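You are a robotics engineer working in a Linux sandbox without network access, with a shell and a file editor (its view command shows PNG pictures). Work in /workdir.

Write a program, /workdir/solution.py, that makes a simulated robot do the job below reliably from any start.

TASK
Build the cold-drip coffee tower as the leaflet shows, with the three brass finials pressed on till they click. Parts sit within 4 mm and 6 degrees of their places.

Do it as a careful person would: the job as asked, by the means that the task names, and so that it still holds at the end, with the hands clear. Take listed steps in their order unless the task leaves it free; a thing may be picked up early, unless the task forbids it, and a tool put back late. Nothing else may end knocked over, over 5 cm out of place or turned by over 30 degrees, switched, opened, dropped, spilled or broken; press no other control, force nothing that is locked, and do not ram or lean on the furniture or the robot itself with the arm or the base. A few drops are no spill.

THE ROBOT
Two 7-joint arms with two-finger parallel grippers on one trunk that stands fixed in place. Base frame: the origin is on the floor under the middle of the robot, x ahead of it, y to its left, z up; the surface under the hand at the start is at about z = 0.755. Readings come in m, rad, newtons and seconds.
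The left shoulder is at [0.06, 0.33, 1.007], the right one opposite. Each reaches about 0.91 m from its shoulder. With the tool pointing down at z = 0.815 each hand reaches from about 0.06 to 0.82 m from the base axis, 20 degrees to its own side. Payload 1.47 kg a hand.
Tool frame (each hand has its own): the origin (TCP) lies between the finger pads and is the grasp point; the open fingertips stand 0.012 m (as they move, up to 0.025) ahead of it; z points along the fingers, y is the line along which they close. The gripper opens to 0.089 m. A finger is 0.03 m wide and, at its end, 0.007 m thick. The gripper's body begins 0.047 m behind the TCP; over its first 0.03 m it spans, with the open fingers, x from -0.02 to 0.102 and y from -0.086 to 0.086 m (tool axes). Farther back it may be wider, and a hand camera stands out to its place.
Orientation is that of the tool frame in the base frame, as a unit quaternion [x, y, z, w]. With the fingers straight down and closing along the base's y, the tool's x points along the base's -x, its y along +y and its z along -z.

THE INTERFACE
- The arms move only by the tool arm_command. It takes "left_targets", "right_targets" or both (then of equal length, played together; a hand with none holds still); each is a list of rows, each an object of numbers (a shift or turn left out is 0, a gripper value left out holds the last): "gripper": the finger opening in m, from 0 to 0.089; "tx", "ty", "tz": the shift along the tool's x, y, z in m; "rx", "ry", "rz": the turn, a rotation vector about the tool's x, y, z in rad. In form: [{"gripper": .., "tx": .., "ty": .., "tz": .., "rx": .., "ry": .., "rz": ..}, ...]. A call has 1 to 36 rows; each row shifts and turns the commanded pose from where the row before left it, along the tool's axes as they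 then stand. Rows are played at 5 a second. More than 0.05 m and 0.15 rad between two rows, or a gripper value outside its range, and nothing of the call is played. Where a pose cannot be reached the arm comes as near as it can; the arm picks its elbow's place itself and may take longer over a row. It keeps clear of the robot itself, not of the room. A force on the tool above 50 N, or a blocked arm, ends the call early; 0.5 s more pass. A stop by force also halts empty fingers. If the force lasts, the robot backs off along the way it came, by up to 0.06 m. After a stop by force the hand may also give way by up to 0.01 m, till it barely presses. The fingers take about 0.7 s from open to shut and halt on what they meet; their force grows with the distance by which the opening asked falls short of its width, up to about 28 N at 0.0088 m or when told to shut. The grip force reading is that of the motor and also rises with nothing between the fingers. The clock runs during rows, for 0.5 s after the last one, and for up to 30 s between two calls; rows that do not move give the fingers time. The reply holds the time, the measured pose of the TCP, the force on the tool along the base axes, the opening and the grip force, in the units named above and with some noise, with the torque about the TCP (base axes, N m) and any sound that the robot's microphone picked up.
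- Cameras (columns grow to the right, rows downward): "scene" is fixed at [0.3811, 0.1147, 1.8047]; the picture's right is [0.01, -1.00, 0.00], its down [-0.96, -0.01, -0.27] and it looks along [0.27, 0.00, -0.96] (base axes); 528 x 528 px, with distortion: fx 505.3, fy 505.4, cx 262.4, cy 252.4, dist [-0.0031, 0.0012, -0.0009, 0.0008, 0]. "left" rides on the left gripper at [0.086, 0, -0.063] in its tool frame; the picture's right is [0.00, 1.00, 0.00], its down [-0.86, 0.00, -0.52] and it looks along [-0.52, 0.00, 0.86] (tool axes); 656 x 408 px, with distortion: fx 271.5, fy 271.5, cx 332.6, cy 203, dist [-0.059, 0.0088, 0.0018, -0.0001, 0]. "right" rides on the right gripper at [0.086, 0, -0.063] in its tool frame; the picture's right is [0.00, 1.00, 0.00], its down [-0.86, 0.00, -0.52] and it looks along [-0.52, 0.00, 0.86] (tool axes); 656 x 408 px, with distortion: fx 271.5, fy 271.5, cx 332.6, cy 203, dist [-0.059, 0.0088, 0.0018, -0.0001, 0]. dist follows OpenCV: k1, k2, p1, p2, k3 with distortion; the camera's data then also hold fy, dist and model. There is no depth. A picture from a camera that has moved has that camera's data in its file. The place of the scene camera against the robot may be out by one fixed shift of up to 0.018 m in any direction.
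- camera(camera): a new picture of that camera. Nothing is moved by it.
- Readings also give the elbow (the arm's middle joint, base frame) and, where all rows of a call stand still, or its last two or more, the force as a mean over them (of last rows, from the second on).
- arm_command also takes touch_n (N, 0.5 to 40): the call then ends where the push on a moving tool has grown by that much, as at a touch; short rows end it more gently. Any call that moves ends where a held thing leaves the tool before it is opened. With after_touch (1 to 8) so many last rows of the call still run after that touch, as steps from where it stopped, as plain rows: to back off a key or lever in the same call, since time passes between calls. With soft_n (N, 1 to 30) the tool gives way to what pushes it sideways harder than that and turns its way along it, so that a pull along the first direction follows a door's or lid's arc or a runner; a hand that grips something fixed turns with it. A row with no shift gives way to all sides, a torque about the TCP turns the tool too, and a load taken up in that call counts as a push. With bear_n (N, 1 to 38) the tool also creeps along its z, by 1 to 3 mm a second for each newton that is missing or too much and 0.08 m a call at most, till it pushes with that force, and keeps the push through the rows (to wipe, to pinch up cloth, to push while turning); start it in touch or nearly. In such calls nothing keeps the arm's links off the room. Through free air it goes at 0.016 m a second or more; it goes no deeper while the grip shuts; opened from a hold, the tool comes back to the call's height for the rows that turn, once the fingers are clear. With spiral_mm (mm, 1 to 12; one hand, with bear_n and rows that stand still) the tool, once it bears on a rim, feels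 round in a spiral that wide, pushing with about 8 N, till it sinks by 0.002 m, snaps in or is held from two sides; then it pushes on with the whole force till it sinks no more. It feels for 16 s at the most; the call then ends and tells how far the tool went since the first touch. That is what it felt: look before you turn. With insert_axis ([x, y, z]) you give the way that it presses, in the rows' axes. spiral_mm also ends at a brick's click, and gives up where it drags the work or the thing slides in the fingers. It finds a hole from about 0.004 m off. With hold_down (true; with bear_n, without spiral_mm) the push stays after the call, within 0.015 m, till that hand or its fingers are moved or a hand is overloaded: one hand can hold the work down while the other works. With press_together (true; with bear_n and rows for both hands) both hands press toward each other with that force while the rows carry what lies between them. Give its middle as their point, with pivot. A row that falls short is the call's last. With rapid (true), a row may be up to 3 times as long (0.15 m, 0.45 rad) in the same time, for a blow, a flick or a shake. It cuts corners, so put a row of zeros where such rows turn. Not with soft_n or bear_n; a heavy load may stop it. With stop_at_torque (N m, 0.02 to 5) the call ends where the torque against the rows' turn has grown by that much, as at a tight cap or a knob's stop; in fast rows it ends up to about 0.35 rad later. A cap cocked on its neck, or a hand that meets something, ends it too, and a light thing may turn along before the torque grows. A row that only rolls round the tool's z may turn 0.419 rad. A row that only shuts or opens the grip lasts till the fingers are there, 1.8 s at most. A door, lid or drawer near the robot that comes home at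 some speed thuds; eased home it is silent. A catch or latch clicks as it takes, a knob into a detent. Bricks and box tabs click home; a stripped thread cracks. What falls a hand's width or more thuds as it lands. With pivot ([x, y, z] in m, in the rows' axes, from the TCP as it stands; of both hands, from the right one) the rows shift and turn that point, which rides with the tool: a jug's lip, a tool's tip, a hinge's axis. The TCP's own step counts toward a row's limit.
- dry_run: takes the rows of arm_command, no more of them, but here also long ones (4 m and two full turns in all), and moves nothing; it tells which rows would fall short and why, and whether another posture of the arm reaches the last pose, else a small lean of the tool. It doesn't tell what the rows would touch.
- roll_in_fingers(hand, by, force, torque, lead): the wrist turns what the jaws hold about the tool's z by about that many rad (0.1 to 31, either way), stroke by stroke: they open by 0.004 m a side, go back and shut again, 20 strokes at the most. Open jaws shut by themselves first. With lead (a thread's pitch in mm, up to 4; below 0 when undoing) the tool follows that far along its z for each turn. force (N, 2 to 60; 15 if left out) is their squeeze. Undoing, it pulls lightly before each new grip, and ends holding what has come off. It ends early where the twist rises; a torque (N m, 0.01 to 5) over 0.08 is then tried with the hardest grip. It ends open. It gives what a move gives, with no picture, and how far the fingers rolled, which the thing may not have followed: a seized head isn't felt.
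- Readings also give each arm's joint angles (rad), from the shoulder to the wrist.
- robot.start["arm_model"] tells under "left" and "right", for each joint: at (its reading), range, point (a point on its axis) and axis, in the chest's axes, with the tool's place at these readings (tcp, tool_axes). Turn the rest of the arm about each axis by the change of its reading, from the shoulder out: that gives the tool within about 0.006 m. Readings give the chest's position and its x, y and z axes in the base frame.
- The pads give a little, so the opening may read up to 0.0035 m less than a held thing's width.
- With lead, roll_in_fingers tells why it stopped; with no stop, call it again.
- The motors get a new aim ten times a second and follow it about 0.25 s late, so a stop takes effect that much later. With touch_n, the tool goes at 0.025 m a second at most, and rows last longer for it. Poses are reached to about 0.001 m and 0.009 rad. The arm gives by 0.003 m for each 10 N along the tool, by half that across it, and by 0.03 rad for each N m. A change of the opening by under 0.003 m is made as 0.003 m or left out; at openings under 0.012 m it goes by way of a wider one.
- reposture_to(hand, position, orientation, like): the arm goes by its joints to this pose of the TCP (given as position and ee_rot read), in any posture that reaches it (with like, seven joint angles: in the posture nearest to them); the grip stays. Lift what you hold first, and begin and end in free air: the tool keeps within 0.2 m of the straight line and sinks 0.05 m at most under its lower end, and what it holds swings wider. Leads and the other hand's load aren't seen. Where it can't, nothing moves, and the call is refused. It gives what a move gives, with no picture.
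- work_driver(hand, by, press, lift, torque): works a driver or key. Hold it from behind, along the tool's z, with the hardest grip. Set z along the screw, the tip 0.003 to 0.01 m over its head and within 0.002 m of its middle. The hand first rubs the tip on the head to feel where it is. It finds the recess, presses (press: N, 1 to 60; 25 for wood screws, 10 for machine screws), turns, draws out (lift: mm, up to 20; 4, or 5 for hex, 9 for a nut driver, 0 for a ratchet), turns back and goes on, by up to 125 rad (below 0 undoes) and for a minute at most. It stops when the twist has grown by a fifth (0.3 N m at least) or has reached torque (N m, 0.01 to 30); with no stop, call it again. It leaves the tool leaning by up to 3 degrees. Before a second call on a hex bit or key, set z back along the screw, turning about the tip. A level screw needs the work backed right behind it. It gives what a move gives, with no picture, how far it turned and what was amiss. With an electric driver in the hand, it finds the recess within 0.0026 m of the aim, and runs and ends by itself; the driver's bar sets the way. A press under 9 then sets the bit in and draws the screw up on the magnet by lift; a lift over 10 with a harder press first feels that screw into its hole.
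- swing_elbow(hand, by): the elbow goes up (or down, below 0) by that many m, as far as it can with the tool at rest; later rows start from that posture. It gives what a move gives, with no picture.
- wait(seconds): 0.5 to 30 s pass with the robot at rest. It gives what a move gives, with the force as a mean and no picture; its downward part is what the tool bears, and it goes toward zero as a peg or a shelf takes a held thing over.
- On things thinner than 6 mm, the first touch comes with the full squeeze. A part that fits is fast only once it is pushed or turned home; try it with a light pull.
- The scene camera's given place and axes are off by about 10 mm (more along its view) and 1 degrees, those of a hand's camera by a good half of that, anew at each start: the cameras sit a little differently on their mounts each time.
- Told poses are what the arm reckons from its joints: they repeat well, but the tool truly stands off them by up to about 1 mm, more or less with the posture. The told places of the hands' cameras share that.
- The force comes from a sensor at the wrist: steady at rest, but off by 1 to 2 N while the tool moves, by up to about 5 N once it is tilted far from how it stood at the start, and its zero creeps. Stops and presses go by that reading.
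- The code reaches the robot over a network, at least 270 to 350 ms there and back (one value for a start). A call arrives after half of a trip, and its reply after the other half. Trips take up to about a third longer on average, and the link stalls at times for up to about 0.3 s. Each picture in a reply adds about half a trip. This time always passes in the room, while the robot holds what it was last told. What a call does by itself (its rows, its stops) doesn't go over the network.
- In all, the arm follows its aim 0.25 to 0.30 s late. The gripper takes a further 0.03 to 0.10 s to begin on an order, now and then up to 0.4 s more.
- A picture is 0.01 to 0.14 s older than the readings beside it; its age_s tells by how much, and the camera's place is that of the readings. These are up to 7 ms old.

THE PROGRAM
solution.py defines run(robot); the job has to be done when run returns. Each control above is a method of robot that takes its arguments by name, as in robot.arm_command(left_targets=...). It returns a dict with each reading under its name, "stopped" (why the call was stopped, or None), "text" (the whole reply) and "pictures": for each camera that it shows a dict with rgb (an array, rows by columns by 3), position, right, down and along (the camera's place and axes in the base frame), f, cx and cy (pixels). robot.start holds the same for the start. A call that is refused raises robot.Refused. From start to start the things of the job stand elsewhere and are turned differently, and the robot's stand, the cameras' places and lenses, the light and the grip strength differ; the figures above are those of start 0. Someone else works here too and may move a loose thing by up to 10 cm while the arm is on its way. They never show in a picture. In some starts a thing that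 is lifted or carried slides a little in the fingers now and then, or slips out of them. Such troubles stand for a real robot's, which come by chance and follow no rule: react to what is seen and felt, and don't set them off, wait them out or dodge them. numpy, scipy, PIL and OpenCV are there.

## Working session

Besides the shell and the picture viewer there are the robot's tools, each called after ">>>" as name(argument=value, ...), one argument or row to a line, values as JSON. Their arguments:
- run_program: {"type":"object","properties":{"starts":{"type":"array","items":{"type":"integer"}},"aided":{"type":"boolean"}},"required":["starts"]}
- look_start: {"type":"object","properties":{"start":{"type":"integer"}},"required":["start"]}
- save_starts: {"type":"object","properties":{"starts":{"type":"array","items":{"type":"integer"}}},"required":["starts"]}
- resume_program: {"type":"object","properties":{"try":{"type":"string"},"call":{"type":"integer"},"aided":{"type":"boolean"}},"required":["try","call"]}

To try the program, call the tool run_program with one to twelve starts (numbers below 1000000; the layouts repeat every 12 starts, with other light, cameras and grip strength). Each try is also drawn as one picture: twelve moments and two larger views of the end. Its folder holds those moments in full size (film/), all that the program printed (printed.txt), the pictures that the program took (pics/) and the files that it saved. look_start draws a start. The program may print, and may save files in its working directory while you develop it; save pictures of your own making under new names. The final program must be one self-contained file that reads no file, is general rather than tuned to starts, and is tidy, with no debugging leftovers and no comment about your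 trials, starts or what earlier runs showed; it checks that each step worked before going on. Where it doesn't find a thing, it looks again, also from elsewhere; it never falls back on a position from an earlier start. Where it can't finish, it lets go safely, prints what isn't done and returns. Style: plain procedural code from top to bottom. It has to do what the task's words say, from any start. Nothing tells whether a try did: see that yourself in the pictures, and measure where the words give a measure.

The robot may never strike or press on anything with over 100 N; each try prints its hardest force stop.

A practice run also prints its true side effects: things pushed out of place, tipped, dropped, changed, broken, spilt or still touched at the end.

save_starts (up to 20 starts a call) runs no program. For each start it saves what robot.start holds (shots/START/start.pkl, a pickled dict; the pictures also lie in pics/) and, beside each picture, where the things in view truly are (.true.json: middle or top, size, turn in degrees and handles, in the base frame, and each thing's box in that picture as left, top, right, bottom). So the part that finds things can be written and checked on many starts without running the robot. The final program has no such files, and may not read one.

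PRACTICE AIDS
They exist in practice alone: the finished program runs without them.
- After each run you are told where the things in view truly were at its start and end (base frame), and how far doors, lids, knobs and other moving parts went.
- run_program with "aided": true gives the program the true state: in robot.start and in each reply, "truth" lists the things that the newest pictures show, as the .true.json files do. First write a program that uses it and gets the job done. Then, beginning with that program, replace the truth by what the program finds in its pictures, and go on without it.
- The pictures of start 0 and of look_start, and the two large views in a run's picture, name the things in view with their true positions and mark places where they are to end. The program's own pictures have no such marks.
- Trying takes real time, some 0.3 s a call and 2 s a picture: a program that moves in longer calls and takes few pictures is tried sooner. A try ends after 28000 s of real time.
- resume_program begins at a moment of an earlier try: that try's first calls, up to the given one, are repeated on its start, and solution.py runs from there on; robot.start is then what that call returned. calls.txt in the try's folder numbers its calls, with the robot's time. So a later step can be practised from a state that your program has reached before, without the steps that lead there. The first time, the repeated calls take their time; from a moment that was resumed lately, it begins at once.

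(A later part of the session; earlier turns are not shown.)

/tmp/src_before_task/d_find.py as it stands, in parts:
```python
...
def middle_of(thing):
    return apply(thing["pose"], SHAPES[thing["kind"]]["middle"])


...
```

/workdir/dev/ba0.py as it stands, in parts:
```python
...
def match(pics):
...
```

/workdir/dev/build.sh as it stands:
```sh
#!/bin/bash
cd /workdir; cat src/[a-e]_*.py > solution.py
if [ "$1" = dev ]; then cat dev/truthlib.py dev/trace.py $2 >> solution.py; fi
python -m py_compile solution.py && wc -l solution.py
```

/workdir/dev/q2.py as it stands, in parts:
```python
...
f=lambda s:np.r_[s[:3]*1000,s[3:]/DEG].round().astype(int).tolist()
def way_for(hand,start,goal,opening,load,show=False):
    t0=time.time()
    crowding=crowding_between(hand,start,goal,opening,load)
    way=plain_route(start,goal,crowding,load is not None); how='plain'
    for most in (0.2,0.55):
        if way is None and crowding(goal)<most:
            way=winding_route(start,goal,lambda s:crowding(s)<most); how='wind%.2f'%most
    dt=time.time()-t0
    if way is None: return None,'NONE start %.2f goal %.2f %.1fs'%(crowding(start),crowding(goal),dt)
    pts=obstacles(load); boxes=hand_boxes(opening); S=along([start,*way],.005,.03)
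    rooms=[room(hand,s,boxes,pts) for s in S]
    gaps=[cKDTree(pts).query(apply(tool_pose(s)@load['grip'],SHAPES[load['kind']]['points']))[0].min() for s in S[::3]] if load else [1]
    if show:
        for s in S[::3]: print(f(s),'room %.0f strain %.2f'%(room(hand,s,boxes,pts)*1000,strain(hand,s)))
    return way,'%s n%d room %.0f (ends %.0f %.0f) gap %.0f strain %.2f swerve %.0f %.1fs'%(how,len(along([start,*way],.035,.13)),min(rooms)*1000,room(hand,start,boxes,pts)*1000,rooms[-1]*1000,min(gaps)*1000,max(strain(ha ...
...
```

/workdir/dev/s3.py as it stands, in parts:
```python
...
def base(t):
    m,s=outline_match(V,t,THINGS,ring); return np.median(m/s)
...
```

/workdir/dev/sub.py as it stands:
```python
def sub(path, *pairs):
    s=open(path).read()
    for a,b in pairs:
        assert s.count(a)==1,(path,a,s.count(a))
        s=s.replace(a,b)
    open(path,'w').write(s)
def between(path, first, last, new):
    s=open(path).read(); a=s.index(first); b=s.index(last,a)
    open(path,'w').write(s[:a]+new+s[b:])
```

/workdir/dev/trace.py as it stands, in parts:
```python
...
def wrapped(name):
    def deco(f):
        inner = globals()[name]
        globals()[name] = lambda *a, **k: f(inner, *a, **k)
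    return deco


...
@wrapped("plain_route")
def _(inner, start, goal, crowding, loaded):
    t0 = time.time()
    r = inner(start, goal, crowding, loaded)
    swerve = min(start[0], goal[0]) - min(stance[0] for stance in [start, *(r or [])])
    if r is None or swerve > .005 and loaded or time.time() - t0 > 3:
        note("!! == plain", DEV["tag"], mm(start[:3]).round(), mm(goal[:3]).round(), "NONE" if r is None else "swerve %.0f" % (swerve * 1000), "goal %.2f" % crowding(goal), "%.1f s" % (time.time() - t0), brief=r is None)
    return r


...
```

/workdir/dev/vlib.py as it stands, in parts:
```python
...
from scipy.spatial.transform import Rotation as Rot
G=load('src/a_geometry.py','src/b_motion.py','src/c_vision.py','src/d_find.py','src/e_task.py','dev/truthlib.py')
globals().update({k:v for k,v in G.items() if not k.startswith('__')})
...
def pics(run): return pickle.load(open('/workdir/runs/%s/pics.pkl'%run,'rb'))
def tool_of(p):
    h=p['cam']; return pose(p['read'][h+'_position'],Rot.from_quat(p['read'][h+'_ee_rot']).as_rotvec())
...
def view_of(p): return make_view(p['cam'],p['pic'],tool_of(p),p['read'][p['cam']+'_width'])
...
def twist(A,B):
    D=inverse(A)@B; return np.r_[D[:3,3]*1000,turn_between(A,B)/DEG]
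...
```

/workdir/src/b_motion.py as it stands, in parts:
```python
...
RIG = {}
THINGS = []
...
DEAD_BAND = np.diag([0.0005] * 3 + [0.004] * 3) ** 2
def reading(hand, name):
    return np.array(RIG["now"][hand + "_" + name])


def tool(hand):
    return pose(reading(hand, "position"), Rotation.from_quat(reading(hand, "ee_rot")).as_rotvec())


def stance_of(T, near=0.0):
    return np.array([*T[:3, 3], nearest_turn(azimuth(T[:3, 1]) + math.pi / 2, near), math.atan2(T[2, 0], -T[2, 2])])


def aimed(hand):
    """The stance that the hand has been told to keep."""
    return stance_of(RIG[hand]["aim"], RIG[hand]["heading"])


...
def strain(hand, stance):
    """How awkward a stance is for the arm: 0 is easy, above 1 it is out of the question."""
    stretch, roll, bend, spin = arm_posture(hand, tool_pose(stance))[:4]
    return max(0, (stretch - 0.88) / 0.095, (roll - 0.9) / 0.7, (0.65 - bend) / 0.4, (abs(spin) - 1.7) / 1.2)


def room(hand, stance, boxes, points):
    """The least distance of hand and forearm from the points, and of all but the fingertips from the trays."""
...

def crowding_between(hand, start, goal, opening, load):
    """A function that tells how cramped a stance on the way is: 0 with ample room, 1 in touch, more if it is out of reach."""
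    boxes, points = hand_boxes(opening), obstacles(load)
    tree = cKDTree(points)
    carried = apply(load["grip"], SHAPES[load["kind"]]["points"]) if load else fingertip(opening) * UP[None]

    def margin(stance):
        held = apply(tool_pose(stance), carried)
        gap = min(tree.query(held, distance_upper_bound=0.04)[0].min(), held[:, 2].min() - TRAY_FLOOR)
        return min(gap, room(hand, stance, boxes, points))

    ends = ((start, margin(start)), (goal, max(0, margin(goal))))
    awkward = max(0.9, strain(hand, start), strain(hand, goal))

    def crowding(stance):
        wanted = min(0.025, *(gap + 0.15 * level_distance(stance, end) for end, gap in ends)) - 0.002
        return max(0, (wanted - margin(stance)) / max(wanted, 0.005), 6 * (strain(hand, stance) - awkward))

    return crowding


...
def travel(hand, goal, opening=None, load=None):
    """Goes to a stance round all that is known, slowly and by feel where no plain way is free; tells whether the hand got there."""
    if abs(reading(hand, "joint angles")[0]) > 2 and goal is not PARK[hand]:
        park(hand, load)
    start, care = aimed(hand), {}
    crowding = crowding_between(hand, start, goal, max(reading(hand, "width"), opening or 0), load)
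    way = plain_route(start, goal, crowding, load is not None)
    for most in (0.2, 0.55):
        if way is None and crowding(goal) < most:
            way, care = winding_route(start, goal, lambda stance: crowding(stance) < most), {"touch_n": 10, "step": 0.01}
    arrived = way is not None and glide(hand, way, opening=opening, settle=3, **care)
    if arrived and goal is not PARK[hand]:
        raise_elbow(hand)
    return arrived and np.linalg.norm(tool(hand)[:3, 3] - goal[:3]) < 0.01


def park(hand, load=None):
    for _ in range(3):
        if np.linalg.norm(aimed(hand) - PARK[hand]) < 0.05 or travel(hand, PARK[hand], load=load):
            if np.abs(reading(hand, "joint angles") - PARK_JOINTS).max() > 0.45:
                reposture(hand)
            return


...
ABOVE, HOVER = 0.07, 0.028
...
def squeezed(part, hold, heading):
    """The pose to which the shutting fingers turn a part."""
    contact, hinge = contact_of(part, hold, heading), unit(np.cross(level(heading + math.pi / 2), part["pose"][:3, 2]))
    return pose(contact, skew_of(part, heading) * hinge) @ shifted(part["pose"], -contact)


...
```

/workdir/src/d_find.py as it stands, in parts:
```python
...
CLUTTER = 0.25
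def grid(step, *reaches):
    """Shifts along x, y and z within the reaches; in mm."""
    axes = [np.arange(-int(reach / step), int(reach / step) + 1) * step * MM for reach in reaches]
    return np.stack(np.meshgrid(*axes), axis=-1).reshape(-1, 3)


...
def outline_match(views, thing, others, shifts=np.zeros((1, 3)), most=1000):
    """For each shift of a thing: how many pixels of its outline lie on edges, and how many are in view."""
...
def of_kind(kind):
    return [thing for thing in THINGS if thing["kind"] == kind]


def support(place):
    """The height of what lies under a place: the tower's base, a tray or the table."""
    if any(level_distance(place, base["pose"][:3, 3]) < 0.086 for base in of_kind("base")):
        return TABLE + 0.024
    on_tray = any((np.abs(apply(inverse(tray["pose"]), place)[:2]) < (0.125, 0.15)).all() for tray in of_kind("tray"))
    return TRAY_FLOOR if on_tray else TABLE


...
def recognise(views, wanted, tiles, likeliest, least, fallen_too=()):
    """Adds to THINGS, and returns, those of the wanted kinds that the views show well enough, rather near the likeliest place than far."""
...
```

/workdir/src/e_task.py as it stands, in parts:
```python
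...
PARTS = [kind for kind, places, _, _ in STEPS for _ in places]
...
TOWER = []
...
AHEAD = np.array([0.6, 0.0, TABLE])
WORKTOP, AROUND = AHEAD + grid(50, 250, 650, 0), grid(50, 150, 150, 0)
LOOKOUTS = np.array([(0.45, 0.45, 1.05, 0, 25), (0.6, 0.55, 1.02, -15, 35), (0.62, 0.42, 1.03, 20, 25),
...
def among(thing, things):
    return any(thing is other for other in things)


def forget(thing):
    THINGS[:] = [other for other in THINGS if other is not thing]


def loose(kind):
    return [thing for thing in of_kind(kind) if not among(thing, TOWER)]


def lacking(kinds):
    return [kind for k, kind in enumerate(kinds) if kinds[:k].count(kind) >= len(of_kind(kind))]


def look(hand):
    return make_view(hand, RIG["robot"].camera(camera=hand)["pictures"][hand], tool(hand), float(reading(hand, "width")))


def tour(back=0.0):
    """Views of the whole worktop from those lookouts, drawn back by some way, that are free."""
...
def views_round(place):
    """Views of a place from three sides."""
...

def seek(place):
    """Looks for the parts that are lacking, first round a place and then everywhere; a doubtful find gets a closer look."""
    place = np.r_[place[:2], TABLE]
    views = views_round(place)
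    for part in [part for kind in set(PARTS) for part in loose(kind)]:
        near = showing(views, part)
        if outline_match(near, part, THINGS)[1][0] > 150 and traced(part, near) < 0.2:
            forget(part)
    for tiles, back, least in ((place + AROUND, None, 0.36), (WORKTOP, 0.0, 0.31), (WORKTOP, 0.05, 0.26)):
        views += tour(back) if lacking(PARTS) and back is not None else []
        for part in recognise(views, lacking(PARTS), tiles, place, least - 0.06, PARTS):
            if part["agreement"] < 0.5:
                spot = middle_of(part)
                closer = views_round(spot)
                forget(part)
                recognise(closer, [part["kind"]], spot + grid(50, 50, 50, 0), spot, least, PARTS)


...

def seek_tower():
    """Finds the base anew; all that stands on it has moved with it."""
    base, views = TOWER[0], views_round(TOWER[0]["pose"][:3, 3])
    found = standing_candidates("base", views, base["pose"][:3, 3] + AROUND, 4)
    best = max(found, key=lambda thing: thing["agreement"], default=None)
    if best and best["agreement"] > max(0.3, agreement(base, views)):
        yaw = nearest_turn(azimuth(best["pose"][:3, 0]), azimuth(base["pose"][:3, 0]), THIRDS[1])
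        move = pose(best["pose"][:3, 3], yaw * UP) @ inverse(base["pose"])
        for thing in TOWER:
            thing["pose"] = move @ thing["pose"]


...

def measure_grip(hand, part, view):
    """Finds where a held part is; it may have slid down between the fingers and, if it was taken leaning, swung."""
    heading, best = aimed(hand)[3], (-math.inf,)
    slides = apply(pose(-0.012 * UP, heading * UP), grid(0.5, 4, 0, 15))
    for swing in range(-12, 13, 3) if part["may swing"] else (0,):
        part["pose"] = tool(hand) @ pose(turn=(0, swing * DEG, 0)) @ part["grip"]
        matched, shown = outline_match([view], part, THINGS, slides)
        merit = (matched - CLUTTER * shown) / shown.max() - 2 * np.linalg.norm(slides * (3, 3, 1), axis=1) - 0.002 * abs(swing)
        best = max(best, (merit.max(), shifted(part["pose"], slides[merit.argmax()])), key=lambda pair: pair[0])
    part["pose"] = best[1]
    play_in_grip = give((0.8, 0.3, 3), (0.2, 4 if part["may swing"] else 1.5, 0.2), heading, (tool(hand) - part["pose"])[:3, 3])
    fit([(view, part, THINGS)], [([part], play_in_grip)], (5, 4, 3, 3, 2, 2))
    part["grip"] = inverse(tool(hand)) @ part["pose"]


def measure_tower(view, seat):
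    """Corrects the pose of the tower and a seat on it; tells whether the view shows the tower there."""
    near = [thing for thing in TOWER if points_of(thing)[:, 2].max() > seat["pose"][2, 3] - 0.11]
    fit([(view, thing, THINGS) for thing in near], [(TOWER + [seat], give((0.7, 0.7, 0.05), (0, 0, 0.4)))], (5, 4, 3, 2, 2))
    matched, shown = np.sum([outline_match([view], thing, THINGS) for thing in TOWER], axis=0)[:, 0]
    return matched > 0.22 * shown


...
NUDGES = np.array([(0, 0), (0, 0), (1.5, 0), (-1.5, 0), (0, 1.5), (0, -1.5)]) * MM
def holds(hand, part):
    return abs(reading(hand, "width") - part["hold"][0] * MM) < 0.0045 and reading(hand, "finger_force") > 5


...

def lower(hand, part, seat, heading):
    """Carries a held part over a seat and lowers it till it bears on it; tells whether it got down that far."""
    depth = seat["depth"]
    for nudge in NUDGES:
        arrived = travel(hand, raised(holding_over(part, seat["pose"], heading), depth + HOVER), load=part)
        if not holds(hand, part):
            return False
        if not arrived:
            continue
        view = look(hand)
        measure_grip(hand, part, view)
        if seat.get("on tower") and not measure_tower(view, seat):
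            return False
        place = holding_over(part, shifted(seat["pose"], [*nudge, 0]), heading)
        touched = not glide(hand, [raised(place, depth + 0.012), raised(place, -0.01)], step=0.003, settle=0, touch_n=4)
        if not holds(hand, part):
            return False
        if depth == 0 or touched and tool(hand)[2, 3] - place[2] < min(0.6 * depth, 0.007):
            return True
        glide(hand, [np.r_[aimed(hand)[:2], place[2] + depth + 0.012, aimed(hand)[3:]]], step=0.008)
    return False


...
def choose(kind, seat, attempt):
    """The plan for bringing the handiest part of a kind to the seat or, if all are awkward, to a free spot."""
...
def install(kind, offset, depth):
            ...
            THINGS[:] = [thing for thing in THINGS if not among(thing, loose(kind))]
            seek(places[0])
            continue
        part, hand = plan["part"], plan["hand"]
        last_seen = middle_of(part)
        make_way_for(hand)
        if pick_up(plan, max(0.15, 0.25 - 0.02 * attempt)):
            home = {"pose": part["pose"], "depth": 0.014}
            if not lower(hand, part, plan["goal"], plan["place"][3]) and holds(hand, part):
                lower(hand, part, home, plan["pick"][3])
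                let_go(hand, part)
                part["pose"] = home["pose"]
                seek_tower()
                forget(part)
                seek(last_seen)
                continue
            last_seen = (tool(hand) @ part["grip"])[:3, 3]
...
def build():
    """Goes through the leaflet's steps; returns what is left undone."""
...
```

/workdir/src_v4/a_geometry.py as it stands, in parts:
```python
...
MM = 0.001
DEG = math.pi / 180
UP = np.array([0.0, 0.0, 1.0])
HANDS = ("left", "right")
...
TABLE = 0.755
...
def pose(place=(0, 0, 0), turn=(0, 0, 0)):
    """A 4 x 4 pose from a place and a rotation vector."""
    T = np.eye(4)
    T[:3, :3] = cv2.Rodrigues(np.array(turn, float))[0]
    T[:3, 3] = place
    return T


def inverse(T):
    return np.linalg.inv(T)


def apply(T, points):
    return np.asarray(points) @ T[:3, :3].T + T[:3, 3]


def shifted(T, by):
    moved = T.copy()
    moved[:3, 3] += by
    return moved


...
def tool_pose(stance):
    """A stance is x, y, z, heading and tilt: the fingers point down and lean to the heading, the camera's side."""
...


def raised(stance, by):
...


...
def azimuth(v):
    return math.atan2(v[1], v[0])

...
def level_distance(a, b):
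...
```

```bash
cd /workdir; cp -r src src_v5; python - <<'EOF'
import sys; sys.path.insert(0,'dev')
from sub import *
sub('src/b_motion.py',
('''def crowding_between(hand, start, goal, opening, load):
    """A function that tells how cramped a stance on the way is: 0 with ample room, 1 in touch, more if it is out of reach."""
    boxes, points''','''def margin_for(hand, opening, load):
    """A function that tells how much room the hand and its load have at a stance."""
    boxes, points'''),
('''        return min(gap, room(hand, stance, boxes, points))

    ends =''','''        return min(gap, room(hand, stance, boxes, points))

    return margin


def crowding_between(hand, start, goal, margin):
    """A function that tells how cramped a stance on the way is: 0 with ample room, 1 in touch, more if it is out of reach."""
    ends ='''),
('''crowding_between(hand, start, goal, max(reading(hand, "width"), opening or 0), load)''','''crowding_between(hand, start, goal, margin_for(hand, max(reading(hand, "width"), opening or 0), load))'''))
sub('src/d_find.py',
('''    """The height of what lies under a place: the tower's base, a tray or the table."""
''','''    """The height of what lies under a place: a bracket of the tower, its base, a tray or the table."""
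    decks = [bracket["pose"][2, 3] + 0.01 for bracket in of_kind("bracket") if level_distance(place, middle_of(bracket)) < 0.08]
    decks = [deck for deck in decks if TABLE + 0.1 < deck < place[2]]
    if decks:
        return max(decks)
'''))
sub('src/e_task.py',
('''    for tiles, back, least in ((place + AROUND, None, 0.36), (WORKTOP, 0.0, 0.31), (WORKTOP, 0.05, 0.26)):
        views += tour(back) if lacking(PARTS) and back is not None else []
        for part in recognise(views, lacking(PARTS), tiles, place, least - 0.06, PARTS):
            if part["agreement"] < 0.5:
                spot = middle_of(part)
                closer = views_round(spot)
                forget(part)
                recognise(closer, [part["kind"]], spot + grid(50, 50, 50, 0), spot, least, PARTS)
''','''    pick_out(views, place + AROUND, place, 0.36)
    for bracket in (thing for thing in TOWER[::-1] if thing["kind"] == "bracket" and lacking(PARTS)):
        deck = middle_of(bracket) + 0.02 * UP
        pick_out(views_round(deck), deck + NEARBY, place, 0.4)
    for back, least in ((0.0, 0.31), (0.05, 0.26)):
        if lacking(PARTS):
            views += tour(back)
            pick_out(views, WORKTOP, place, least)
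'''),
('''def seek(place):
    """Looks for the parts that are lacking, first round a place and then everywhere; a doubtful find gets a closer look."""
''','''def pick_out(views, tiles, likeliest, least):
    """Finds lacking parts round some places; a doubtful find gets a closer look."""
    for part in recognise(views, lacking(PARTS), tiles, likeliest, least - 0.06, PARTS):
        if part["agreement"] < 0.5:
            spot = middle_of(part)
            closer = views_round(spot)
            forget(part)
            recognise(closer, [part["kind"]], spot + NEARBY, spot, least, PARTS)


def seek(place):
    """Looks for the parts that are lacking: round a place, on the tower's brackets and then everywhere."""
'''),
('''WORKTOP, AROUND = AHEAD + grid(50, 250, 650, 0), grid(50, 150, 150, 0)''','''WORKTOP, AROUND, NEARBY = AHEAD + grid(50, 250, 650, 0), grid(50, 150, 150, 0), grid(50, 50, 50, 0)'''),
('''def seek_tower():
''','''def move_tower(move, *along_with_it):
    for thing in (*TOWER, *along_with_it):
        thing["pose"] = move @ thing["pose"]


def tower_offset(views):
    """That one of some small shifts and turns of the whole tower with which it fits the views best."""
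    centre, shifts, best = TOWER[0]["pose"][:3, 3], grid(1, 8, 8, 0), (-math.inf,)
    for yaw in np.arange(-8, 9, 2) * DEG:
        turn = pose(centre, yaw * UP) @ pose(-centre)
        tower = [{"kind": thing["kind"], "pose": turn @ thing["pose"]} for thing in TOWER]
        others = tower + [thing for thing in THINGS if not among(thing, TOWER)]
        matched, shown = np.sum([outline_match(views, thing, others, shifts, 150) for thing in tower], axis=0)
        merit = matched - CLUTTER * shown
        best = max(best, (merit.max(), shifted(turn, shifts[merit.argmax()])), key=lambda pair: pair[0])
    return best[1]


def seek_tower():
'''),
('''        move = pose(best["pose"][:3, 3], yaw * UP) @ inverse(base["pose"])
        for thing in TOWER:
            thing["pose"] = move @ thing["pose"]
''','''        move_tower(pose(best["pose"][:3, 3], yaw * UP) @ inverse(base["pose"]))
    move_tower(tower_offset(views))
'''),
('''def lower(hand, part, seat, heading):
''','''def draw_in(hand, part):
    """Carries a part that was taken near the table's edge low over a tray, from where it could not roll off."""
    at, margin = middle_of(part), margin_for(hand, reading(hand, "width"), part)
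    tray = min(of_kind("tray"), key=lambda tray: level_distance(middle_of(tray), at), default=None)
    if tray and at[0] < middle_of(tray)[0] - 0.08:
        inside = apply(tray["pose"], np.clip(apply(inverse(tray["pose"]), at), (-0.04, -0.09, -1), (0.04, 0.09, 1)))
        for goal in (raised(aimed(hand) + np.r_[inside - at, 0, 0], lift) for lift in (0.015, 0.04, 0.07)):
            if margin(goal) > 0.02 and strain(hand, goal) < 0.9:
                travel(hand, goal, load=part)
                break
    return holds(hand, part)


def lower(hand, part, seat, heading):
'''),
('''    for nudge in NUDGES:
''','''    for missed, nudge in enumerate(NUDGES):
'''),
('''        measure_grip(hand, part, view)
        if seat.get("on tower") and not''','''        measure_grip(hand, part, view)
        if seat.get("on tower") and missed == 1:
            move_tower(tower_offset([view]), seat)
        if seat.get("on tower") and not'''),
('''            if not lower(hand, part, plan["goal"], plan["place"][3]) and holds(hand, part):''','''            if draw_in(hand, part) and not lower(hand, part, plan["goal"], plan["place"][3]) and holds(hand, part):'''))
sub('dev/q2.py',('crowding_between(hand,start,goal,opening,load)','crowding_between(hand,start,goal,margin_for(hand,opening,load))'))
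EOF
cat > dev/q4.py <<'EOF'
"tower_offset on the recorded hover pictures"
from vlib import *
import re
for run in sys.argv[1:]:
    P=pics(run); L=open('/workdir/runs/%s/log.txt'%run).read().splitlines(); out=[]
    for i,l in enumerate(L):
        if re.match(r'\s*[\d.]+\s+pic \d+',l) and i+2<len(L) and 'grip' in L[i+1] and 'tower' in L[i+2]:
            k=int(l.split()[-1]); p=P[k]; hand=p['cam']
            THINGS[:]=[dict(t) for t in p['things']]; TOWER[:]=[t for t,w in zip(THINGS,p['tower']) if w]; TOWER.sort(key=lambda t:t['kind']!='base')
            RIG[hand]={'mount':p['mount'],'aim':tool_of(p),'heading':stance_of(tool_of(p))[3]}; RIG[HANDS[hand=='left']]={'mount':p['mount']}
            kind=p['tag'].split(' ',1)[1].split('#')[0]
            c=[t for t in loose(kind) if 'grip' in t]
            part=c[-1]; view=view_of(p); measure_grip(hand,part,view)
            b0=TOWER[0]['pose'].copy(); keep=[t['pose'] for t in TOWER]; z=part['pose'][2,3]-.04
            seat={'pose':pose((*part['pose'][:2,3],z))}; s0=seat['pose']; measure_tower(view,seat); a=seat['pose'][:3,3]
            for t,T in zip(TOWER,keep): t['pose']=T
            t0=time.time(); seat={'pose':s0}; mv=tower_offset([view]); dt=time.time()-t0; move_tower(mv,seat); measure_tower(view,seat)
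            d=(seat['pose'][:3,3]-a)*1000; tw=twist(b0,TOWER[0]['pose'])
            out.append('%s %.1f'%(p['tag'].split('#')[1],np.linalg.norm(d))+(' [pic %d base %s yaw %.1f -> %s %.1f]'%(k,np.round(tw[:2],1),tw[5],np.round(TOWER[0]['pose'][:2,3]*1000,1),azimuth(TOWER[0]['pose'][:3,0])/DEG) if np.linalg.norm(d)>1 else ''))
    print(run,'%.1f s'%dt,' | '.join(out),flush=True)
EOF
cd dev; export OMP_NUM_THREADS=1; (python q4.py 014_start231 014_start235 013_start217 013_start218 > /tmp/q4a.txt 2>&1 &); python q4.py 014_start232 013_start220 013_start222 013_start223; sleep 10; cat /tmp/q4a.txt
```

```text
Traceback (most recent call last):
  File "/workdir/dev/q4.py", line 13, in <module>
    part=c[-1]; view=view_of(p); measure_grip(hand,part,view)
                                 ~~~~~~~~~~~~^^^^^^^^^^^^^^^^
  File "built", line 1250, in measure_grip
  File "built", line 235, in tool
  File "built", line 231, in reading
KeyError: 'now'Traceback (most recent call last):
  File "/workdir/dev/q4.py", line 13, in <module>
    part=c[-1]; view=view_of(p); measure_grip(hand,part,view)
                                 ~~~~~~~~~~~~^^^^^^^^^^^^^^^^
  File "built", line 1250, in measure_grip
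  File "built", line 235, in tool
  File "built", line 231, in reading
KeyError: 'now'
```

```bash
cd /workdir/dev; sed -i "s/            kind=p\['tag'\]/            RIG['now']=p['read']; kind=p['tag']/" q4.py; export OMP_NUM_THREADS=1; (python q4.py 014_start231 014_start235 013_start217 013_start218 > /tmp/q4a.txt 2>&1 &); python q4.py 014_start232 013_start220 013_start222 013_start223; sleep 10; cat /tmp/q4a.txt
```

```text
014_start232 0.6 s 1 0.2 | 2 2.5 [pic 28 base [-0.2  0.4] yaw 2.0 -> [624.1  49.2] 6.1] | 3 0.0 | 4 6.9 [pic 58 base [ 3.7 -4.3] yaw -3.2 -> [627.9  45.4] 1.0] | 4 6.1 [pic 59 base [ 2.9 -3.4] yaw -3.6 -> [627.8  45.5] 1.1] | 4 5.9 [pic 60 base [ 2.8 -3.3] yaw -3.5 -> [628.   45.4] 1.0] | 4 5.0 [pic 61 base [ 2.5 -2.6] yaw -3.3 -> [627.9  45.7] 1.0] | 4 5.1 [pic 62 base [ 2.8 -2.5] yaw -3.1 -> [628.6  45.6] 0.7] | 4 3.4 [pic 63 base [ 1.6 -1.8] yaw -2.4 -> [627.9  45.7] 1.1] | 4 3.2 [pic 73 base [ 1.6 -1.8] yaw -1.9 -> [628.   45.6] 1.0] | 4 3.3 [pic 74 base [ 1.6 -1.8] yaw -1.9 -> [628.2  45.3] 0.8] | 4 1.8 [pic 75 base [ 1.2 -1.2] yaw -1.5 -> [627.9  45.6] 1.1] | 5 1.3 [pic 79 base [2.1 0.1] yaw -5.6 -> [629.1  46.5] -3.6] | 6 0.1 | 7 0.0 | 8 0.2 | 9 0.1 | 10 0.0 | 11 0.2 | 12 0.0 | 13 0.0 | 14 0.0 | 15 0.1 | 16 0.0 | 17 0.0
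013_start220 0.5 s 1 0.1 | 2 2.7 [pic 18 base [0.5 0.6] yaw 2.0 -> [624.5  49.9] 6.2] | 3 0.0 | 4 0.0 | 5 0.4 | 6 0.2 | 7 0.0 | 8 0.1 | 9 0.0 | 10 0.0 | 11 0.0 | 12 0.2 | 13 0.0 | 14 0.0 | 15 0.0 | 16 0.0 | 17 0.0
013_start222 0.5 s 1 0.3 | 2 2.5 [pic 18 base [ 0.8 -0.3] yaw 2.0 -> [649.4 102.7] 111.6] | 3 0.0 | 4 0.0 | 5 0.9 | 6 0.3 | 7 0.0 | 8 0.2 | 9 0.3 | 10 0.0 | 11 0.1 | 12 0.0 | 13 0.0 | 14 0.0 | 15 0.0 | 16 0.1 | 17 0.2
013_start223 0.5 s 1 0.3 | 2 0.2 | 3 0.0 | 4 0.0 | 5 0.3 | 6 0.4 | 7 0.3 | 8 0.1 | 9 0.0 | 10 0.0 | 11 0.0 | 12 0.1 | 13 0.1 | 14 0.0 | 15 0.0 | 16 0.0 | 17 0.0
014_start231 0.6 s 1 0.2 | 2 0.6 | 3 0.0 | 4 0.3 | 5 2.0 [pic 30 base [-2. -0.] yaw 5.8 -> [609.2 -30.4] 9.6] | 6 0.2 | 7 0.1 | 8 0.3 | 9 0.1 | 10 0.0 | 11 0.1 | 12 0.6 | 13 0.0 | 14 0.0 | 15 0.0 | 16 0.0 | 17 0.1
014_start235 0.6 s 1 0.4 | 2 2.2 [pic 18 base [ 0.1 -0.6] yaw -1.9 -> [588.2 -27.5] 6.5] | 3 0.3 | 4 0.0 | 5 0.1 | 6 0.3 | 7 0.0 | 8 0.1 | 9 0.0 | 10 0.0 | 11 0.0 | 12 0.2 | 13 0.0 | 14 0.0 | 15 0.1 | 16 0.1 | 17 0.0
013_start217 0.6 s 1 0.5 | 2 0.3 | 3 0.0 | 4 0.2 | 5 0.5 | 6 0.9 | 7 0.0 | 8 0.0 | 9 0.1 | 10 0.3 | 11 0.4 | 12 0.4 | 13 0.4 | 14 0.0 | 15 0.0 | 16 0.4 | 17 0.0
013_start218 0.6 s 1 0.4 | 2 2.4 [pic 18 base [-0.3  0.5] yaw 2.0 -> [606.   7.] 1.0] | 3 0.0 | 4 0.3 | 5 0.2 | 6 0.1 | 7 0.4 | 8 0.2 | 9 0.3 | 10 0.0 | 11 0.0 | 12 0.2 | 13 0.0 | 14 0.0 | 15 0.0 | 16 0.0 | 17 0.0
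```

```bash
cd /workdir; python - <<'EOF'
import sys; sys.path.insert(0,'dev')
from sub import *
sub('src/e_task.py',('''        merit = matched - CLUTTER * shown
        best = max(best, (merit.max(), shifted(turn''','''        merit = (matched - CLUTTER * shown) / shown.max() - 3 * np.linalg.norm(shifts, axis=1) - 0.5 * abs(yaw)
        best = max(best, (merit.max(), shifted(turn'''))
EOF
cd dev; export OMP_NUM_THREADS=1; (python q4.py 014_start231 014_start235 013_start217 013_start218 013_start225 014_start233 > /tmp/q4a.txt 2>&1 &); python q4.py 014_start232 013_start220 013_start222 013_start223 013_start227 014_start236; sleep 15; cat /tmp/q4a.txt
```

```text
014_start232 0.4 s 1 0.2 | 2 0.0 | 3 0.0 | 4 6.9 [pic 58 base [ 3.7 -4.3] yaw -3.2 -> [627.9  45.4] 1.0] | 4 6.1 [pic 59 base [ 2.9 -3.4] yaw -3.6 -> [627.8  45.5] 1.1] | 4 5.9 [pic 60 base [ 2.8 -3.3] yaw -3.5 -> [628.   45.4] 1.0] | 4 5.0 [pic 61 base [ 2.5 -2.6] yaw -3.3 -> [627.9  45.7] 1.0] | 4 4.1 [pic 62 base [ 2.3 -2.4] yaw -2.5 -> [628.1  45.6] 1.2] | 4 3.4 [pic 63 base [ 1.6 -1.8] yaw -2.4 -> [627.9  45.7] 1.1] | 4 2.5 [pic 73 base [ 1.2 -1.6] yaw -1.6 -> [627.6  45.7] 1.3] | 4 3.3 [pic 74 base [ 1.6 -1.8] yaw -1.9 -> [628.2  45.3] 0.8] | 4 1.8 [pic 75 base [ 1.2 -1.2] yaw -1.5 -> [627.9  45.6] 1.1] | 5 1.3 [pic 79 base [ 2. -0.] yaw -0.1 -> [629.1  46.4] 2.0] | 6 0.1 | 7 0.0 | 8 0.2 | 9 0.1 | 10 0.0 | 11 0.1 | 12 0.0 | 13 0.0 | 14 0.0 | 15 0.1 | 16 0.0 | 17 0.0
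013_start220 0.5 s 1 0.1 | 2 0.0 | 3 0.0 | 4 0.0 | 5 0.0 | 6 0.2 | 7 0.0 | 8 0.1 | 9 0.0 | 10 0.0 | 11 0.0 | 12 0.2 | 13 0.0 | 14 0.0 | 15 0.0 | 16 0.0 | 17 0.0
013_start222 0.5 s 1 0.3 | 2 2.5 [pic 18 base [ 0.8 -0.3] yaw 2.0 -> [649.4 102.7] 111.6] | 3 0.0 | 4 0.0 | 5 0.9 | 6 0.3 | 7 0.0 | 8 0.2 | 9 0.3 | 10 0.0 | 11 0.0 | 12 0.0 | 13 0.0 | 14 0.0 | 15 0.0 | 16 0.1 | 17 0.2
013_start223 0.6 s 1 0.3 | 2 0.2 | 3 0.0 | 4 0.0 | 5 0.3 | 6 0.4 | 7 0.2 | 8 0.1 | 9 0.0 | 10 0.0 | 11 0.0 | 12 0.1 | 13 0.1 | 14 0.0 | 15 0.0 | 16 0.0 | 17 0.0
013_start227 0.5 s 1 0.8 | 2 0.0 | 3 0.0 | 4 0.0 | 5 1.1 [pic 42 base [-1.   0.1] yaw 0.0 -> [602.3 108.3] 116.5] | 6 0.0 | 7 0.0 | 8 0.0 | 9 0.0 | 10 0.0 | 11 0.1 | 12 0.0 | 13 0.0 | 14 0.1 | 15 0.0 | 16 0.0 | 17 0.2
014_start236 0.5 s 1 0.5 | 2 0.0 | 3 0.0 | 4 0.0 | 5 0.0 | 6 0.0 | 7 0.0 | 8 0.3 | 9 0.0 | 10 0.2 | 11 0.1 | 12 0.2 | 13 0.0 | 14 0.0 | 15 0.0 | 16 0.0 | 17 0.2
014_start231 0.6 s 1 0.2 | 2 0.6 | 3 0.0 | 4 0.3 | 5 0.0 | 6 0.2 | 7 0.1 | 8 0.3 | 9 0.1 | 10 0.0 | 11 0.0 | 12 0.6 | 13 0.0 | 14 0.0 | 15 0.0 | 16 0.0 | 17 0.1
014_start235 0.6 s 1 0.0 | 2 0.2 | 3 0.3 | 4 0.0 | 5 0.5 | 6 0.3 | 7 0.0 | 8 0.1 | 9 0.0 | 10 0.0 | 11 0.0 | 12 0.2 | 13 0.0 | 14 0.0 | 15 0.1 | 16 0.1 | 17 0.0
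013_start217 0.5 s 1 0.5 | 2 0.3 | 3 0.0 | 4 0.2 | 5 0.5 | 6 0.9 | 7 0.0 | 8 0.0 | 9 0.1 | 10 0.3 | 11 0.1 | 12 0.4 | 13 0.4 | 14 0.0 | 15 0.0 | 16 0.0 | 17 0.0
013_start218 0.5 s 1 0.4 | 2 0.0 | 3 0.0 | 4 0.0 | 5 0.0 | 6 0.1 | 7 0.4 | 8 0.2 | 9 0.3 | 10 0.0 | 11 0.0 | 12 0.2 | 13 0.0 | 14 0.0 | 15 0.0 | 16 0.0 | 17 0.0
013_start225 0.5 s 1 0.2 | 2 0.2 | 3 0.5 | 4 0.9 | 5 0.5 | 6 0.1 | 7 0.5 | 8 0.1 | 9 0.0 | 10 0.0 | 11 0.0 | 12 0.1 | 13 0.0 | 14 0.1 | 15 0.0 | 16 0.0 | 17 0.0
014_start233 0.6 s 1 0.2 | 2 0.2 | 3 0.2 | 4 0.0 | 5 0.0 | 6 0.2 | 7 0.0 | 8 0.2 | 9 0.0 | 10 0.0 | 11 0.0 | 12 0.3 | 13 0.0 | 14 0.1 | 15 0.0 | 16 0.0 | 17 0.0
```

```bash
cd /workdir; cat dev/s9.py; awk '$1>745 && $1<830' runs/014_start234/log.txt | grep -E "pic|recog" | tr '\n' ' ' | cut -c1-600
```

```text
"local seek offline without truth: RUN time time ...; draws the best candidate"
from vlib import *
ims=[]
for a in sys.argv[1:]:
    if not a.replace('.','').isdigit(): run=a; P=pics(run); continue
    when=float(a)
    k=max(i for i,p in enumerate(P) if p['read']['time']<=when+.06); S=[p for p in P[k-2:k+1] if p['cam']==P[k]['cam']]
    for h in HANDS: RIG[h]={'mount':[q for q in P if q['cam']==h][-1]['mount']}
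    THINGS[:]=S[-1]['things']; V=[view_of(p) for p in S]; want=lacking(PARTS)
    if not want:
        kind=P[k]['tag'].split(' ',1)[1].split('#')[0]
        forget(min([t for t,tw in zip(THINGS,S[-1]['tower']) if t['kind']==kind and not tw],key=lambda t:level_distance(middle_of(t),V[-1]['tool'][:3,3]))); want=[kind]
    place=np.mean([apply(camera(v),[0,0,(camera(v)[2,3]-TABLE)/-camera(v)[2,2]]) for v in V],axis=0); place[2]=TABLE
    t0=time.time()
    for kind in set(want):
        C=[c for c in standing_candidates(kind,V,place+AROUND,4)+fallen_candidates(kind,V,place+AROUND,5) if not any(collides(c,o) for o in THINGS)]
        C.sort(key=lambda c:-c['agreement'])
        print(run[4:],when,kind,'%.0fs'%(time.time()-t0),' | '.join('%.2f %s tilt %.0f az %.0f'%(c['agreement'],np.round(middle_of(c)*1000),tilt_of(c['pose'])/DEG,azimuth(c['pose'][:3,2])/DEG) for c in C[:5]),flush=True)
        if C: ims.append(np.hstack([draw(v,C[:1],THINGS,scale=3,crop=400 if SHAPES[kind]['reach']<.03 else 800)[::1 if SHAPES[kind]['reach']<.03 else 2,::1 if SHAPES[kind]['reach']<.03 else 2] for v in (V*2)[:3]]))
if ims: cv2.imwrite('/workdir/v/ev.png',np.vstack(ims)[:,:,::-1])
 763.5   pic 84  768.8   pic 85  774.7   pic 86  774.7 recognise 1 8 s []  786.5   pic 87  789.9   pic 88  793.0   pic 89  797.4   pic 90  803.0   pic 91  806.3   pic 92  809.5   pic 93  814.2   pic 94  817.7   pic 95  821.0   pic 96  825.0 recognise 1 8 s [] 
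```

```bash
cd /workdir; cat dev/r3.py; awk '$2>745 && $2<752' runs/014_start234/calls.txt | cut -c1-120| head; grep -n "74[5-9]\." runs/014_start234/calls.txt | cut -c1-140 | head
```

```text
import pickle,numpy as np
np.set_printoptions(precision=2,suppress=True,linewidth=200)
D=pickle.load(open('/tmp/r2a.pkl','rb'))+pickle.load(open('/tmp/r2b.pkl','rb'))
for what in ('relocate','sits'):
  for kind in dict.fromkeys(d['kind'] for d in D):
    S=[d for d in D if d['kind']==kind and d['what']==what and d['ok']=='True']
    if S: print(what,kind,len(S),'outline',np.sort([d['outline'] for d in S])[:5],'colour',np.sort([d['colour'] for d in S])[:5],'tones',np.percentile([np.median(d['tones'],axis=0) for d in S],[0,5,50,95,100],axis=0).T.tolist().__repr__()[:0],np.percentile([np.median(d['tones'],axis=0) for d in S],[0,50,100],axis=0).T.ravel())
for d in D:
    if d['ok']=='False' or d['outline']<.4: print(d['run'][4:],d['k'],d['what'],d['ok'],d['kind'],'%.2f %.0f col %.2f'%(d['outline'],d['shown'],d['colour']),np.median(d['tones'],axis=0),round(d['lean']))
268 748.3 s arm_command
269 749.6 s arm_command
270 751.4 s arm_command
268:268 748.3 s arm_command
269:269 749.6 s arm_command
671:671 1745.2 s arm_command
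672:672 1745.6 s camera
```

```bash
cd /workdir; cat > dev/mkresume.py <<'EOF'
"mkresume.py RUN PIC: writes dev/resume.py, which goes on from the state at that picture"
from vlib import *
import base64
P=pics(sys.argv[1]); k=int(sys.argv[2]); p=P[k]
state=(p['things'],p['tower'],{h:[q for q in P[:k+1] if q['cam']==h][-1]['mount'] for h in HANDS},p['cam'])
open('/workdir/dev/resume.py','w').write('''

import base64
STATE = %r


@wrapped("install")
def _(inner, kind, offset, depth):
    there = [t for t in TOWER if t["kind"] == kind and np.linalg.norm(t["pose"][:3, 3] - apply(TOWER[0]["pose"], offset)) < .01]
    RIG["clicked"] = bool(there)
    return there[0] if there else inner(kind, offset, depth)


def go_on(robot):
    things, flags, mounts, hand = pickle.loads(base64.b64decode(STATE))
    RIG.update(robot=robot, now=robot.start, clicked=False)
    THINGS[:] = things
    TOWER[:] = sorted([t for t, w in zip(things, flags) if w], key=lambda t: t["kind"] != "base")
    for h in HANDS:
        RIG[h] = dict(mount=mounts[h], aim=tool(h), doubt=DEAD_BAND, heading=stance_of(tool(h))[3])
    globals()["survey"] = lambda: True
    if lacking(PARTS):
        seek(tool(hand)[:3, 3])
    print(build())
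    for h in HANDS:
        park(h)


def run(robot, outer=run):
    outer(robot, go_on)
''' % base64.b64encode(pickle.dumps(state)))
EOF
cd dev; python mkresume.py 014_start234 84; cd ..; sed -i 's/^def _(inner, start, goal, crowding, loaded):/&/' dev/trace.py; dev/build.sh dev dev/resume.py
```

```text
1768 solution.py
```

>>> resume_program(
  try="014_start234",
  call=270,
)

```text
start 234: the program ran to its end; ended at 1050 s after 116 calls; force stops 0; side effects: none; picture: runs/015_start234/film.png
truly, at the start (base frame, m): tower base middle [0.65, 0.102, 0.775], turned -100.0 degrees; dark post middle [0.673, 0.523, 0.822], turned -85.0 degrees; pale post middle [0.727, 0.475, 0.818], turned -85.0 degrees; dark post middle [0.683, 0.418, 0.822], turned -85.0 degrees; pale post middle [0.736, 0.378, 0.818], turned -85.0 degrees; dark post middle [0.691, 0.328, 0.822], turned -85.0 degrees; pale post middle [0.744, 0.288, 0.818], turned -85.0 degrees; tower bracket middle [0.577, 0.46, 0.765], turned -85.0 degrees; tower bracket middle [0.611, 0.344, 0.765], turned -25.0 degrees; amber carafe middle [0.717, -0.119, 0.801], turned -94.0 degrees; coffee chamber middle [0.711, -0.208, 0.794], turned -94.0 degrees; ceramic filter middle [0.582, -0.113, 0.793], turned -94.0 degrees; drip nozzle middle [0.534, -0.368, 0.775], turned -80.0 degrees; water reservoir middle [0.704, -0.298, 0.803], turned -94.0 degrees; reservoir lid middle [0.569, -0.293, 0.773], turned -94.0 degrees; brass finial middle [0.636, -0.158, 0.773], turned -94.0 degrees
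truly, at the end (base frame, m): tower base middle [0.65, 0.102, 0.775], turned -100.0 degrees; dark post middle [0.628, 0.162, 0.841], turned -152.0 degrees; pale post middle [0.608, 0.053, 0.947], turned -123.0 degrees; dark post middle [0.608, 0.053, 0.841], turned -112.0 degrees; pale post middle [0.628, 0.163, 0.947], turned -119.0 degrees; dark post middle [0.713, 0.09, 0.841], turned -135.0 degrees; pale post middle [0.713, 0.09, 0.947], turned -135.0 degrees; tower bracket middle [0.666, 0.099, 0.986], turned -100.0 degrees; tower bracket middle [0.644, 0.117, 0.884], turned 20.0 degrees; amber carafe middle [0.65, 0.102, 0.82], turned -108.0 degrees; coffee chamber middle [0.649, 0.102, 0.911], turned -18.0 degrees; ceramic filter middle [0.65, 0.102, 0.926], turned 2.0 degrees; drip nozzle middle [0.65, 0.102, 0.989], turned 17.0 degrees; water reservoir middle [0.65, 0.102, 1.039], turned -108.0 degrees; reservoir lid middle [0.65, 0.102, 1.088], turned 12.0 degrees; brass finial middle [0.608, 0.053, 1.004], turned 84.0 degrees
None

real 1261 s
```

```bash
cd /workdir; cut -c1-200 runs/015_start234/brief.txt | sed 's/np.float64//g'; grep -E "==|press" runs/015_start234/log.txt | cut -c1-150; grep -n "nozzle#15" -A8 runs/015_start234/log.txt | grep arm_com | cut -c1-70 | head -12
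```

```text
 766.9 recognise 1 0 s []
 777.8 recognise 1 3 s [('finial', [622.0, 78.0, 1004.0], 2, 0.56)]
 842.2 == finial#14 right open 39.0 pick [ 622. -145.  788.] [-104.   -6.] place [ 615.   36. 1012.] [115.  84.] seat cost 2.9 0.7 s
 900.9   sits finial#14 True ['a 0.38 off [-0.1  0.3 -0.1] tilt 0.1', 'a 0.59 off [-0.1  0.   0.8] tilt 0.1'] 
 777.8   press True calls 0
 777.8 == finial#13 right open 39.5 pick [ 620.   75. 1023.] [56. 36.] place [ 625.  160. 1023.] [41. 34.] seat cost 0.8 4.3 s
 842.2   press True calls 12
 842.2 == finial#14 right open 39.0 pick [ 622. -145.  788.] [-104.   -6.] place [ 615.   36. 1012.] [115.  84.] seat cost 2.9 0.7 s
 923.9   press True calls 12
 923.9 == nozzle#15 right open 46.4 pick [ 533. -365.  811.] [-60.  30.] place [ 647.  100. 1025.] [36. 30.] seat cost 0.3 1.0 s
 963.8 == reservoir#16 right open 76.0 pick [ 700. -303.  824.] [50. 36.] place [ 645.   98. 1060.] [36. 36.] seat cost 0.2 1.0 s
1005.5 == lid#17 right open 36.0 pick [ 566. -288.  802.] [-60.  42.] place [ 646.   97. 1117.] [46. 42.] seat cost 0.6 1.1 s
95- 929.1     arm_com l 16 [ 450.8  450.5 1049.7] [-0. 25.] F [-1.9 -0
96- 932.4     arm_com r 12 [ 533.1 -364.6  880.6] [-59.9  30. ] F [0.5
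98- 935.7     arm_com r 2 [ 533.1 -364.6  880.5] [-59.8  30. ] F [0.4 
101- 940.7     arm_com r 18 [ 532.9 -365.   810.9] [-59.8  30. ] F [0.
111- 960.3     arm_com r 21 [ 647.2  100.1 1025. ] [36.5 30.9] F [-0.2
113- 961.8     arm_com r 2 [ 647.2  100.1 1025. ] [36.5 30.9] F [-0.2 
114- 963.8     arm_com r 6 [ 647.    99.8 1060. ] [36.5 30.9] F [-0.3 
118- 971.2     arm_com r 22 [ 450.3 -450.3 1050.7] [ 0. 25.] F [-0.1  
120- 979.4     arm_com r 13 [ 700.8 -303.3  895.1] [49.6 36.1] F [-0.1
123- 984.8     arm_com r 19 [ 699.6 -303.2  824.6] [49.7 36. ] F [-0.3
```

```bash
cd /workdir; sed -n 101,111p runs/015_start234/log.txt | cut -c1-75; cat > dev/q5.py <<'EOF'
"draw_in for the stray nozzle and fallen parts near the edge"
from q2 import *
for run in sorted(os.path.basename(r) for r in glob.glob('/workdir/runs/010*')):
    P=pics(run); p=[p for p in P if sum(p['tower'])==15][:1] or [None]; p=p[0]; del P
    if not p: continue
    THINGS[:]=p['things']; TOWER[:]=sorted([t for t,w in zip(THINGS,p['tower']) if w],key=lambda t:t['kind']!='base')
    seat={'pose':TOWER[0]['pose']@pose((0,0,.214)),'on tower':True,'depth':.022,'cost':0}
    pl=choose('nozzle',seat,0); part,hand=pl['part'],pl['hand']
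    part['grip']=inverse(tool_pose(pl['pick']))@squeezed(part,pl['hold'],pl['pick'][3]); part['hold']=pl['hold']
    st=raised(pl['pick'],.025); RIG[hand]={'aim':tool_pose(st),'heading':st[3]}; RIG['now']={hand+'_width':pl['hold'][0]*MM,hand+'_finger_force':20}
    got=[]; G['travel']=lambda h,goal,load:got.append(goal); draw_in(hand,part)
    print(run[9:],hand,'rel x %.0f'%((middle_of(part)[0]-min(middle_of(t)[0] for t in of_kind('tray')))*1000),f(st),end=' ')
    if got:
        w,t=way_for(hand,st,got[0],pl['hold'][0]*MM,part); print('->',[f(s)[:3] for s in w],t,end=''); st=got[0]
    w,t=way_for(hand,st,raised(pl['place'],pl['goal']['depth']+HOVER),pl['hold'][0]*MM,part); print('\n       then',[f(s)[:3] for s in w],t[:12],flush=True)
EOF
cd dev; OMP_NUM_THREADS=1 python q5.py
```

```text
 940.7     arm_com r 18 [ 532.9 -365.   810.9] [-59.8  30. ] F [0.6 1.5 0.5
 940.7   pic 20
 940.7   relocate True a 0.73 moved [-0.1  0.   0. ] 
 942.9     arm_com r 2 [ 533.  -364.9  811. ] [-59.8  30. ] F [0.7 1.4 0.6]
 945.0     arm_com r 5 [ 532.9 -364.8  835.6] [-59.8  30. ] F [ 0.6  1.3 -0
 947.1     arm_com r 6 [ 593.7 -291.5  875.5] [-59.8  30. ] F [ 0.5  1.4 -0
 954.3     arm_com r 24 [ 646.4  100.9 1074.6] [36.5 30. ] F [ 0.   1.4 -0.
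 954.3   pic 21
 954.3   grip nozzle#15 a 0.65 slid [-0.4 -0.2  1. ] 
 954.3   tower True a 0.62 seat moved [ 0.2 -0.8  0. ] 
 960.3     arm_com r 21 [ 647.2  100.1 1025. ] [36.5 30.9] F [-0.2  1.5  0.
205 right rel x 22 [655, -500, 836, 40, 24] 
       then [[655, -500, 1086], [674, -36, 1086], [674, -36, 1075]] plain n23 ro
206 right rel x -152 [430, -244, 835, -60, 18] -> [[430, -244, 860], [549, -244, 860], [549, -244, 850]] plain n6 room 40 (ends 40 40) gap 30 strain 0.09 swerve 0 0.1s
       then [[549, -244, 1100], [603, 5, 1100], [603, 5, 1074]] plain n22 ro
207 right rel x -102 [497, -279, 825, 54, -24] -> [[497, -279, 850], [567, -279, 850], [567, -279, 840]] plain n5 room 31 (ends 28 40) gap 21 strain 0.00 swerve 0 0.1s
       then [[567, -279, 880], [588, -158, 1115], [608, -38, 1115], [608, -38, 1075]] plain n16 ro
208 right rel x 163 [751, -284, 835, 40, 24] 
       then [[751, -284, 1035], [622, 48, 1075], [622, 48, 1075]] plain n18 ro
210 right rel x -103 [533, -365, 836, -60, 30] -> [[593, -293, 876]] plain n3 room 40 (ends 40 40) gap 18 strain 0.14 swerve 0 0.0s
       then [[593, -293, 1101], [647, 100, 1101], [647, 100, 1075]] plain n21 ro
211 right rel x -171 [416, -399, 835, 60, 18] -> [[416, -399, 860], [555, -400, 860], [555, -400, 850]] plain n6 room 40 (ends 40 40) gap 29 strain 0.07 swerve 0 0.1s
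       then [[555, -400, 1100], [587, -30, 1100], [587, -30, 1074]] plain n20 ro
212 right rel x -129 [450, -284, 836, 70, 24] -> [[450, -284, 861], [549, -284, 876], [549, -284, 876]] plain n5 room 40 (ends 40 40) gap 21 strain 0.11 swerve 0 0.1s
       then [[549, -284, 1101], [574, 92, 1101], [574, 92, 1074]] plain n19 ro
213 right rel x -156 [431, -259, 836, -50, 24] -> [[431, -259, 861], [548, -259, 861], [548, -259, 851]] plain n6 room 37 (ends 40 37) gap 23 strain 0.13 swerve 0 0.1s
       then [[548, -259, 1101], [608, 87, 1101], [608, 87, 1074]] plain n21 ro
214 left rel x -137 [470, -124, 809, -185, -18] -> [[470, -124, 834], [577, -124, 849], [577, -124, 849]] plain n6 room 31 (ends 36 33) gap 23 strain 0.47 swerve 0 0.1s
       then [[577, -124, 859], [525, -145, 859], [674, -166, 859], [674, -166, 834]] plain n24 ro
215 right rel x 52 [636, -353, 835, 54, 24] 
       then [[636, -353, 1085], [600, 106, 1085], [600, 106, 1075]] plain n23 ro
```

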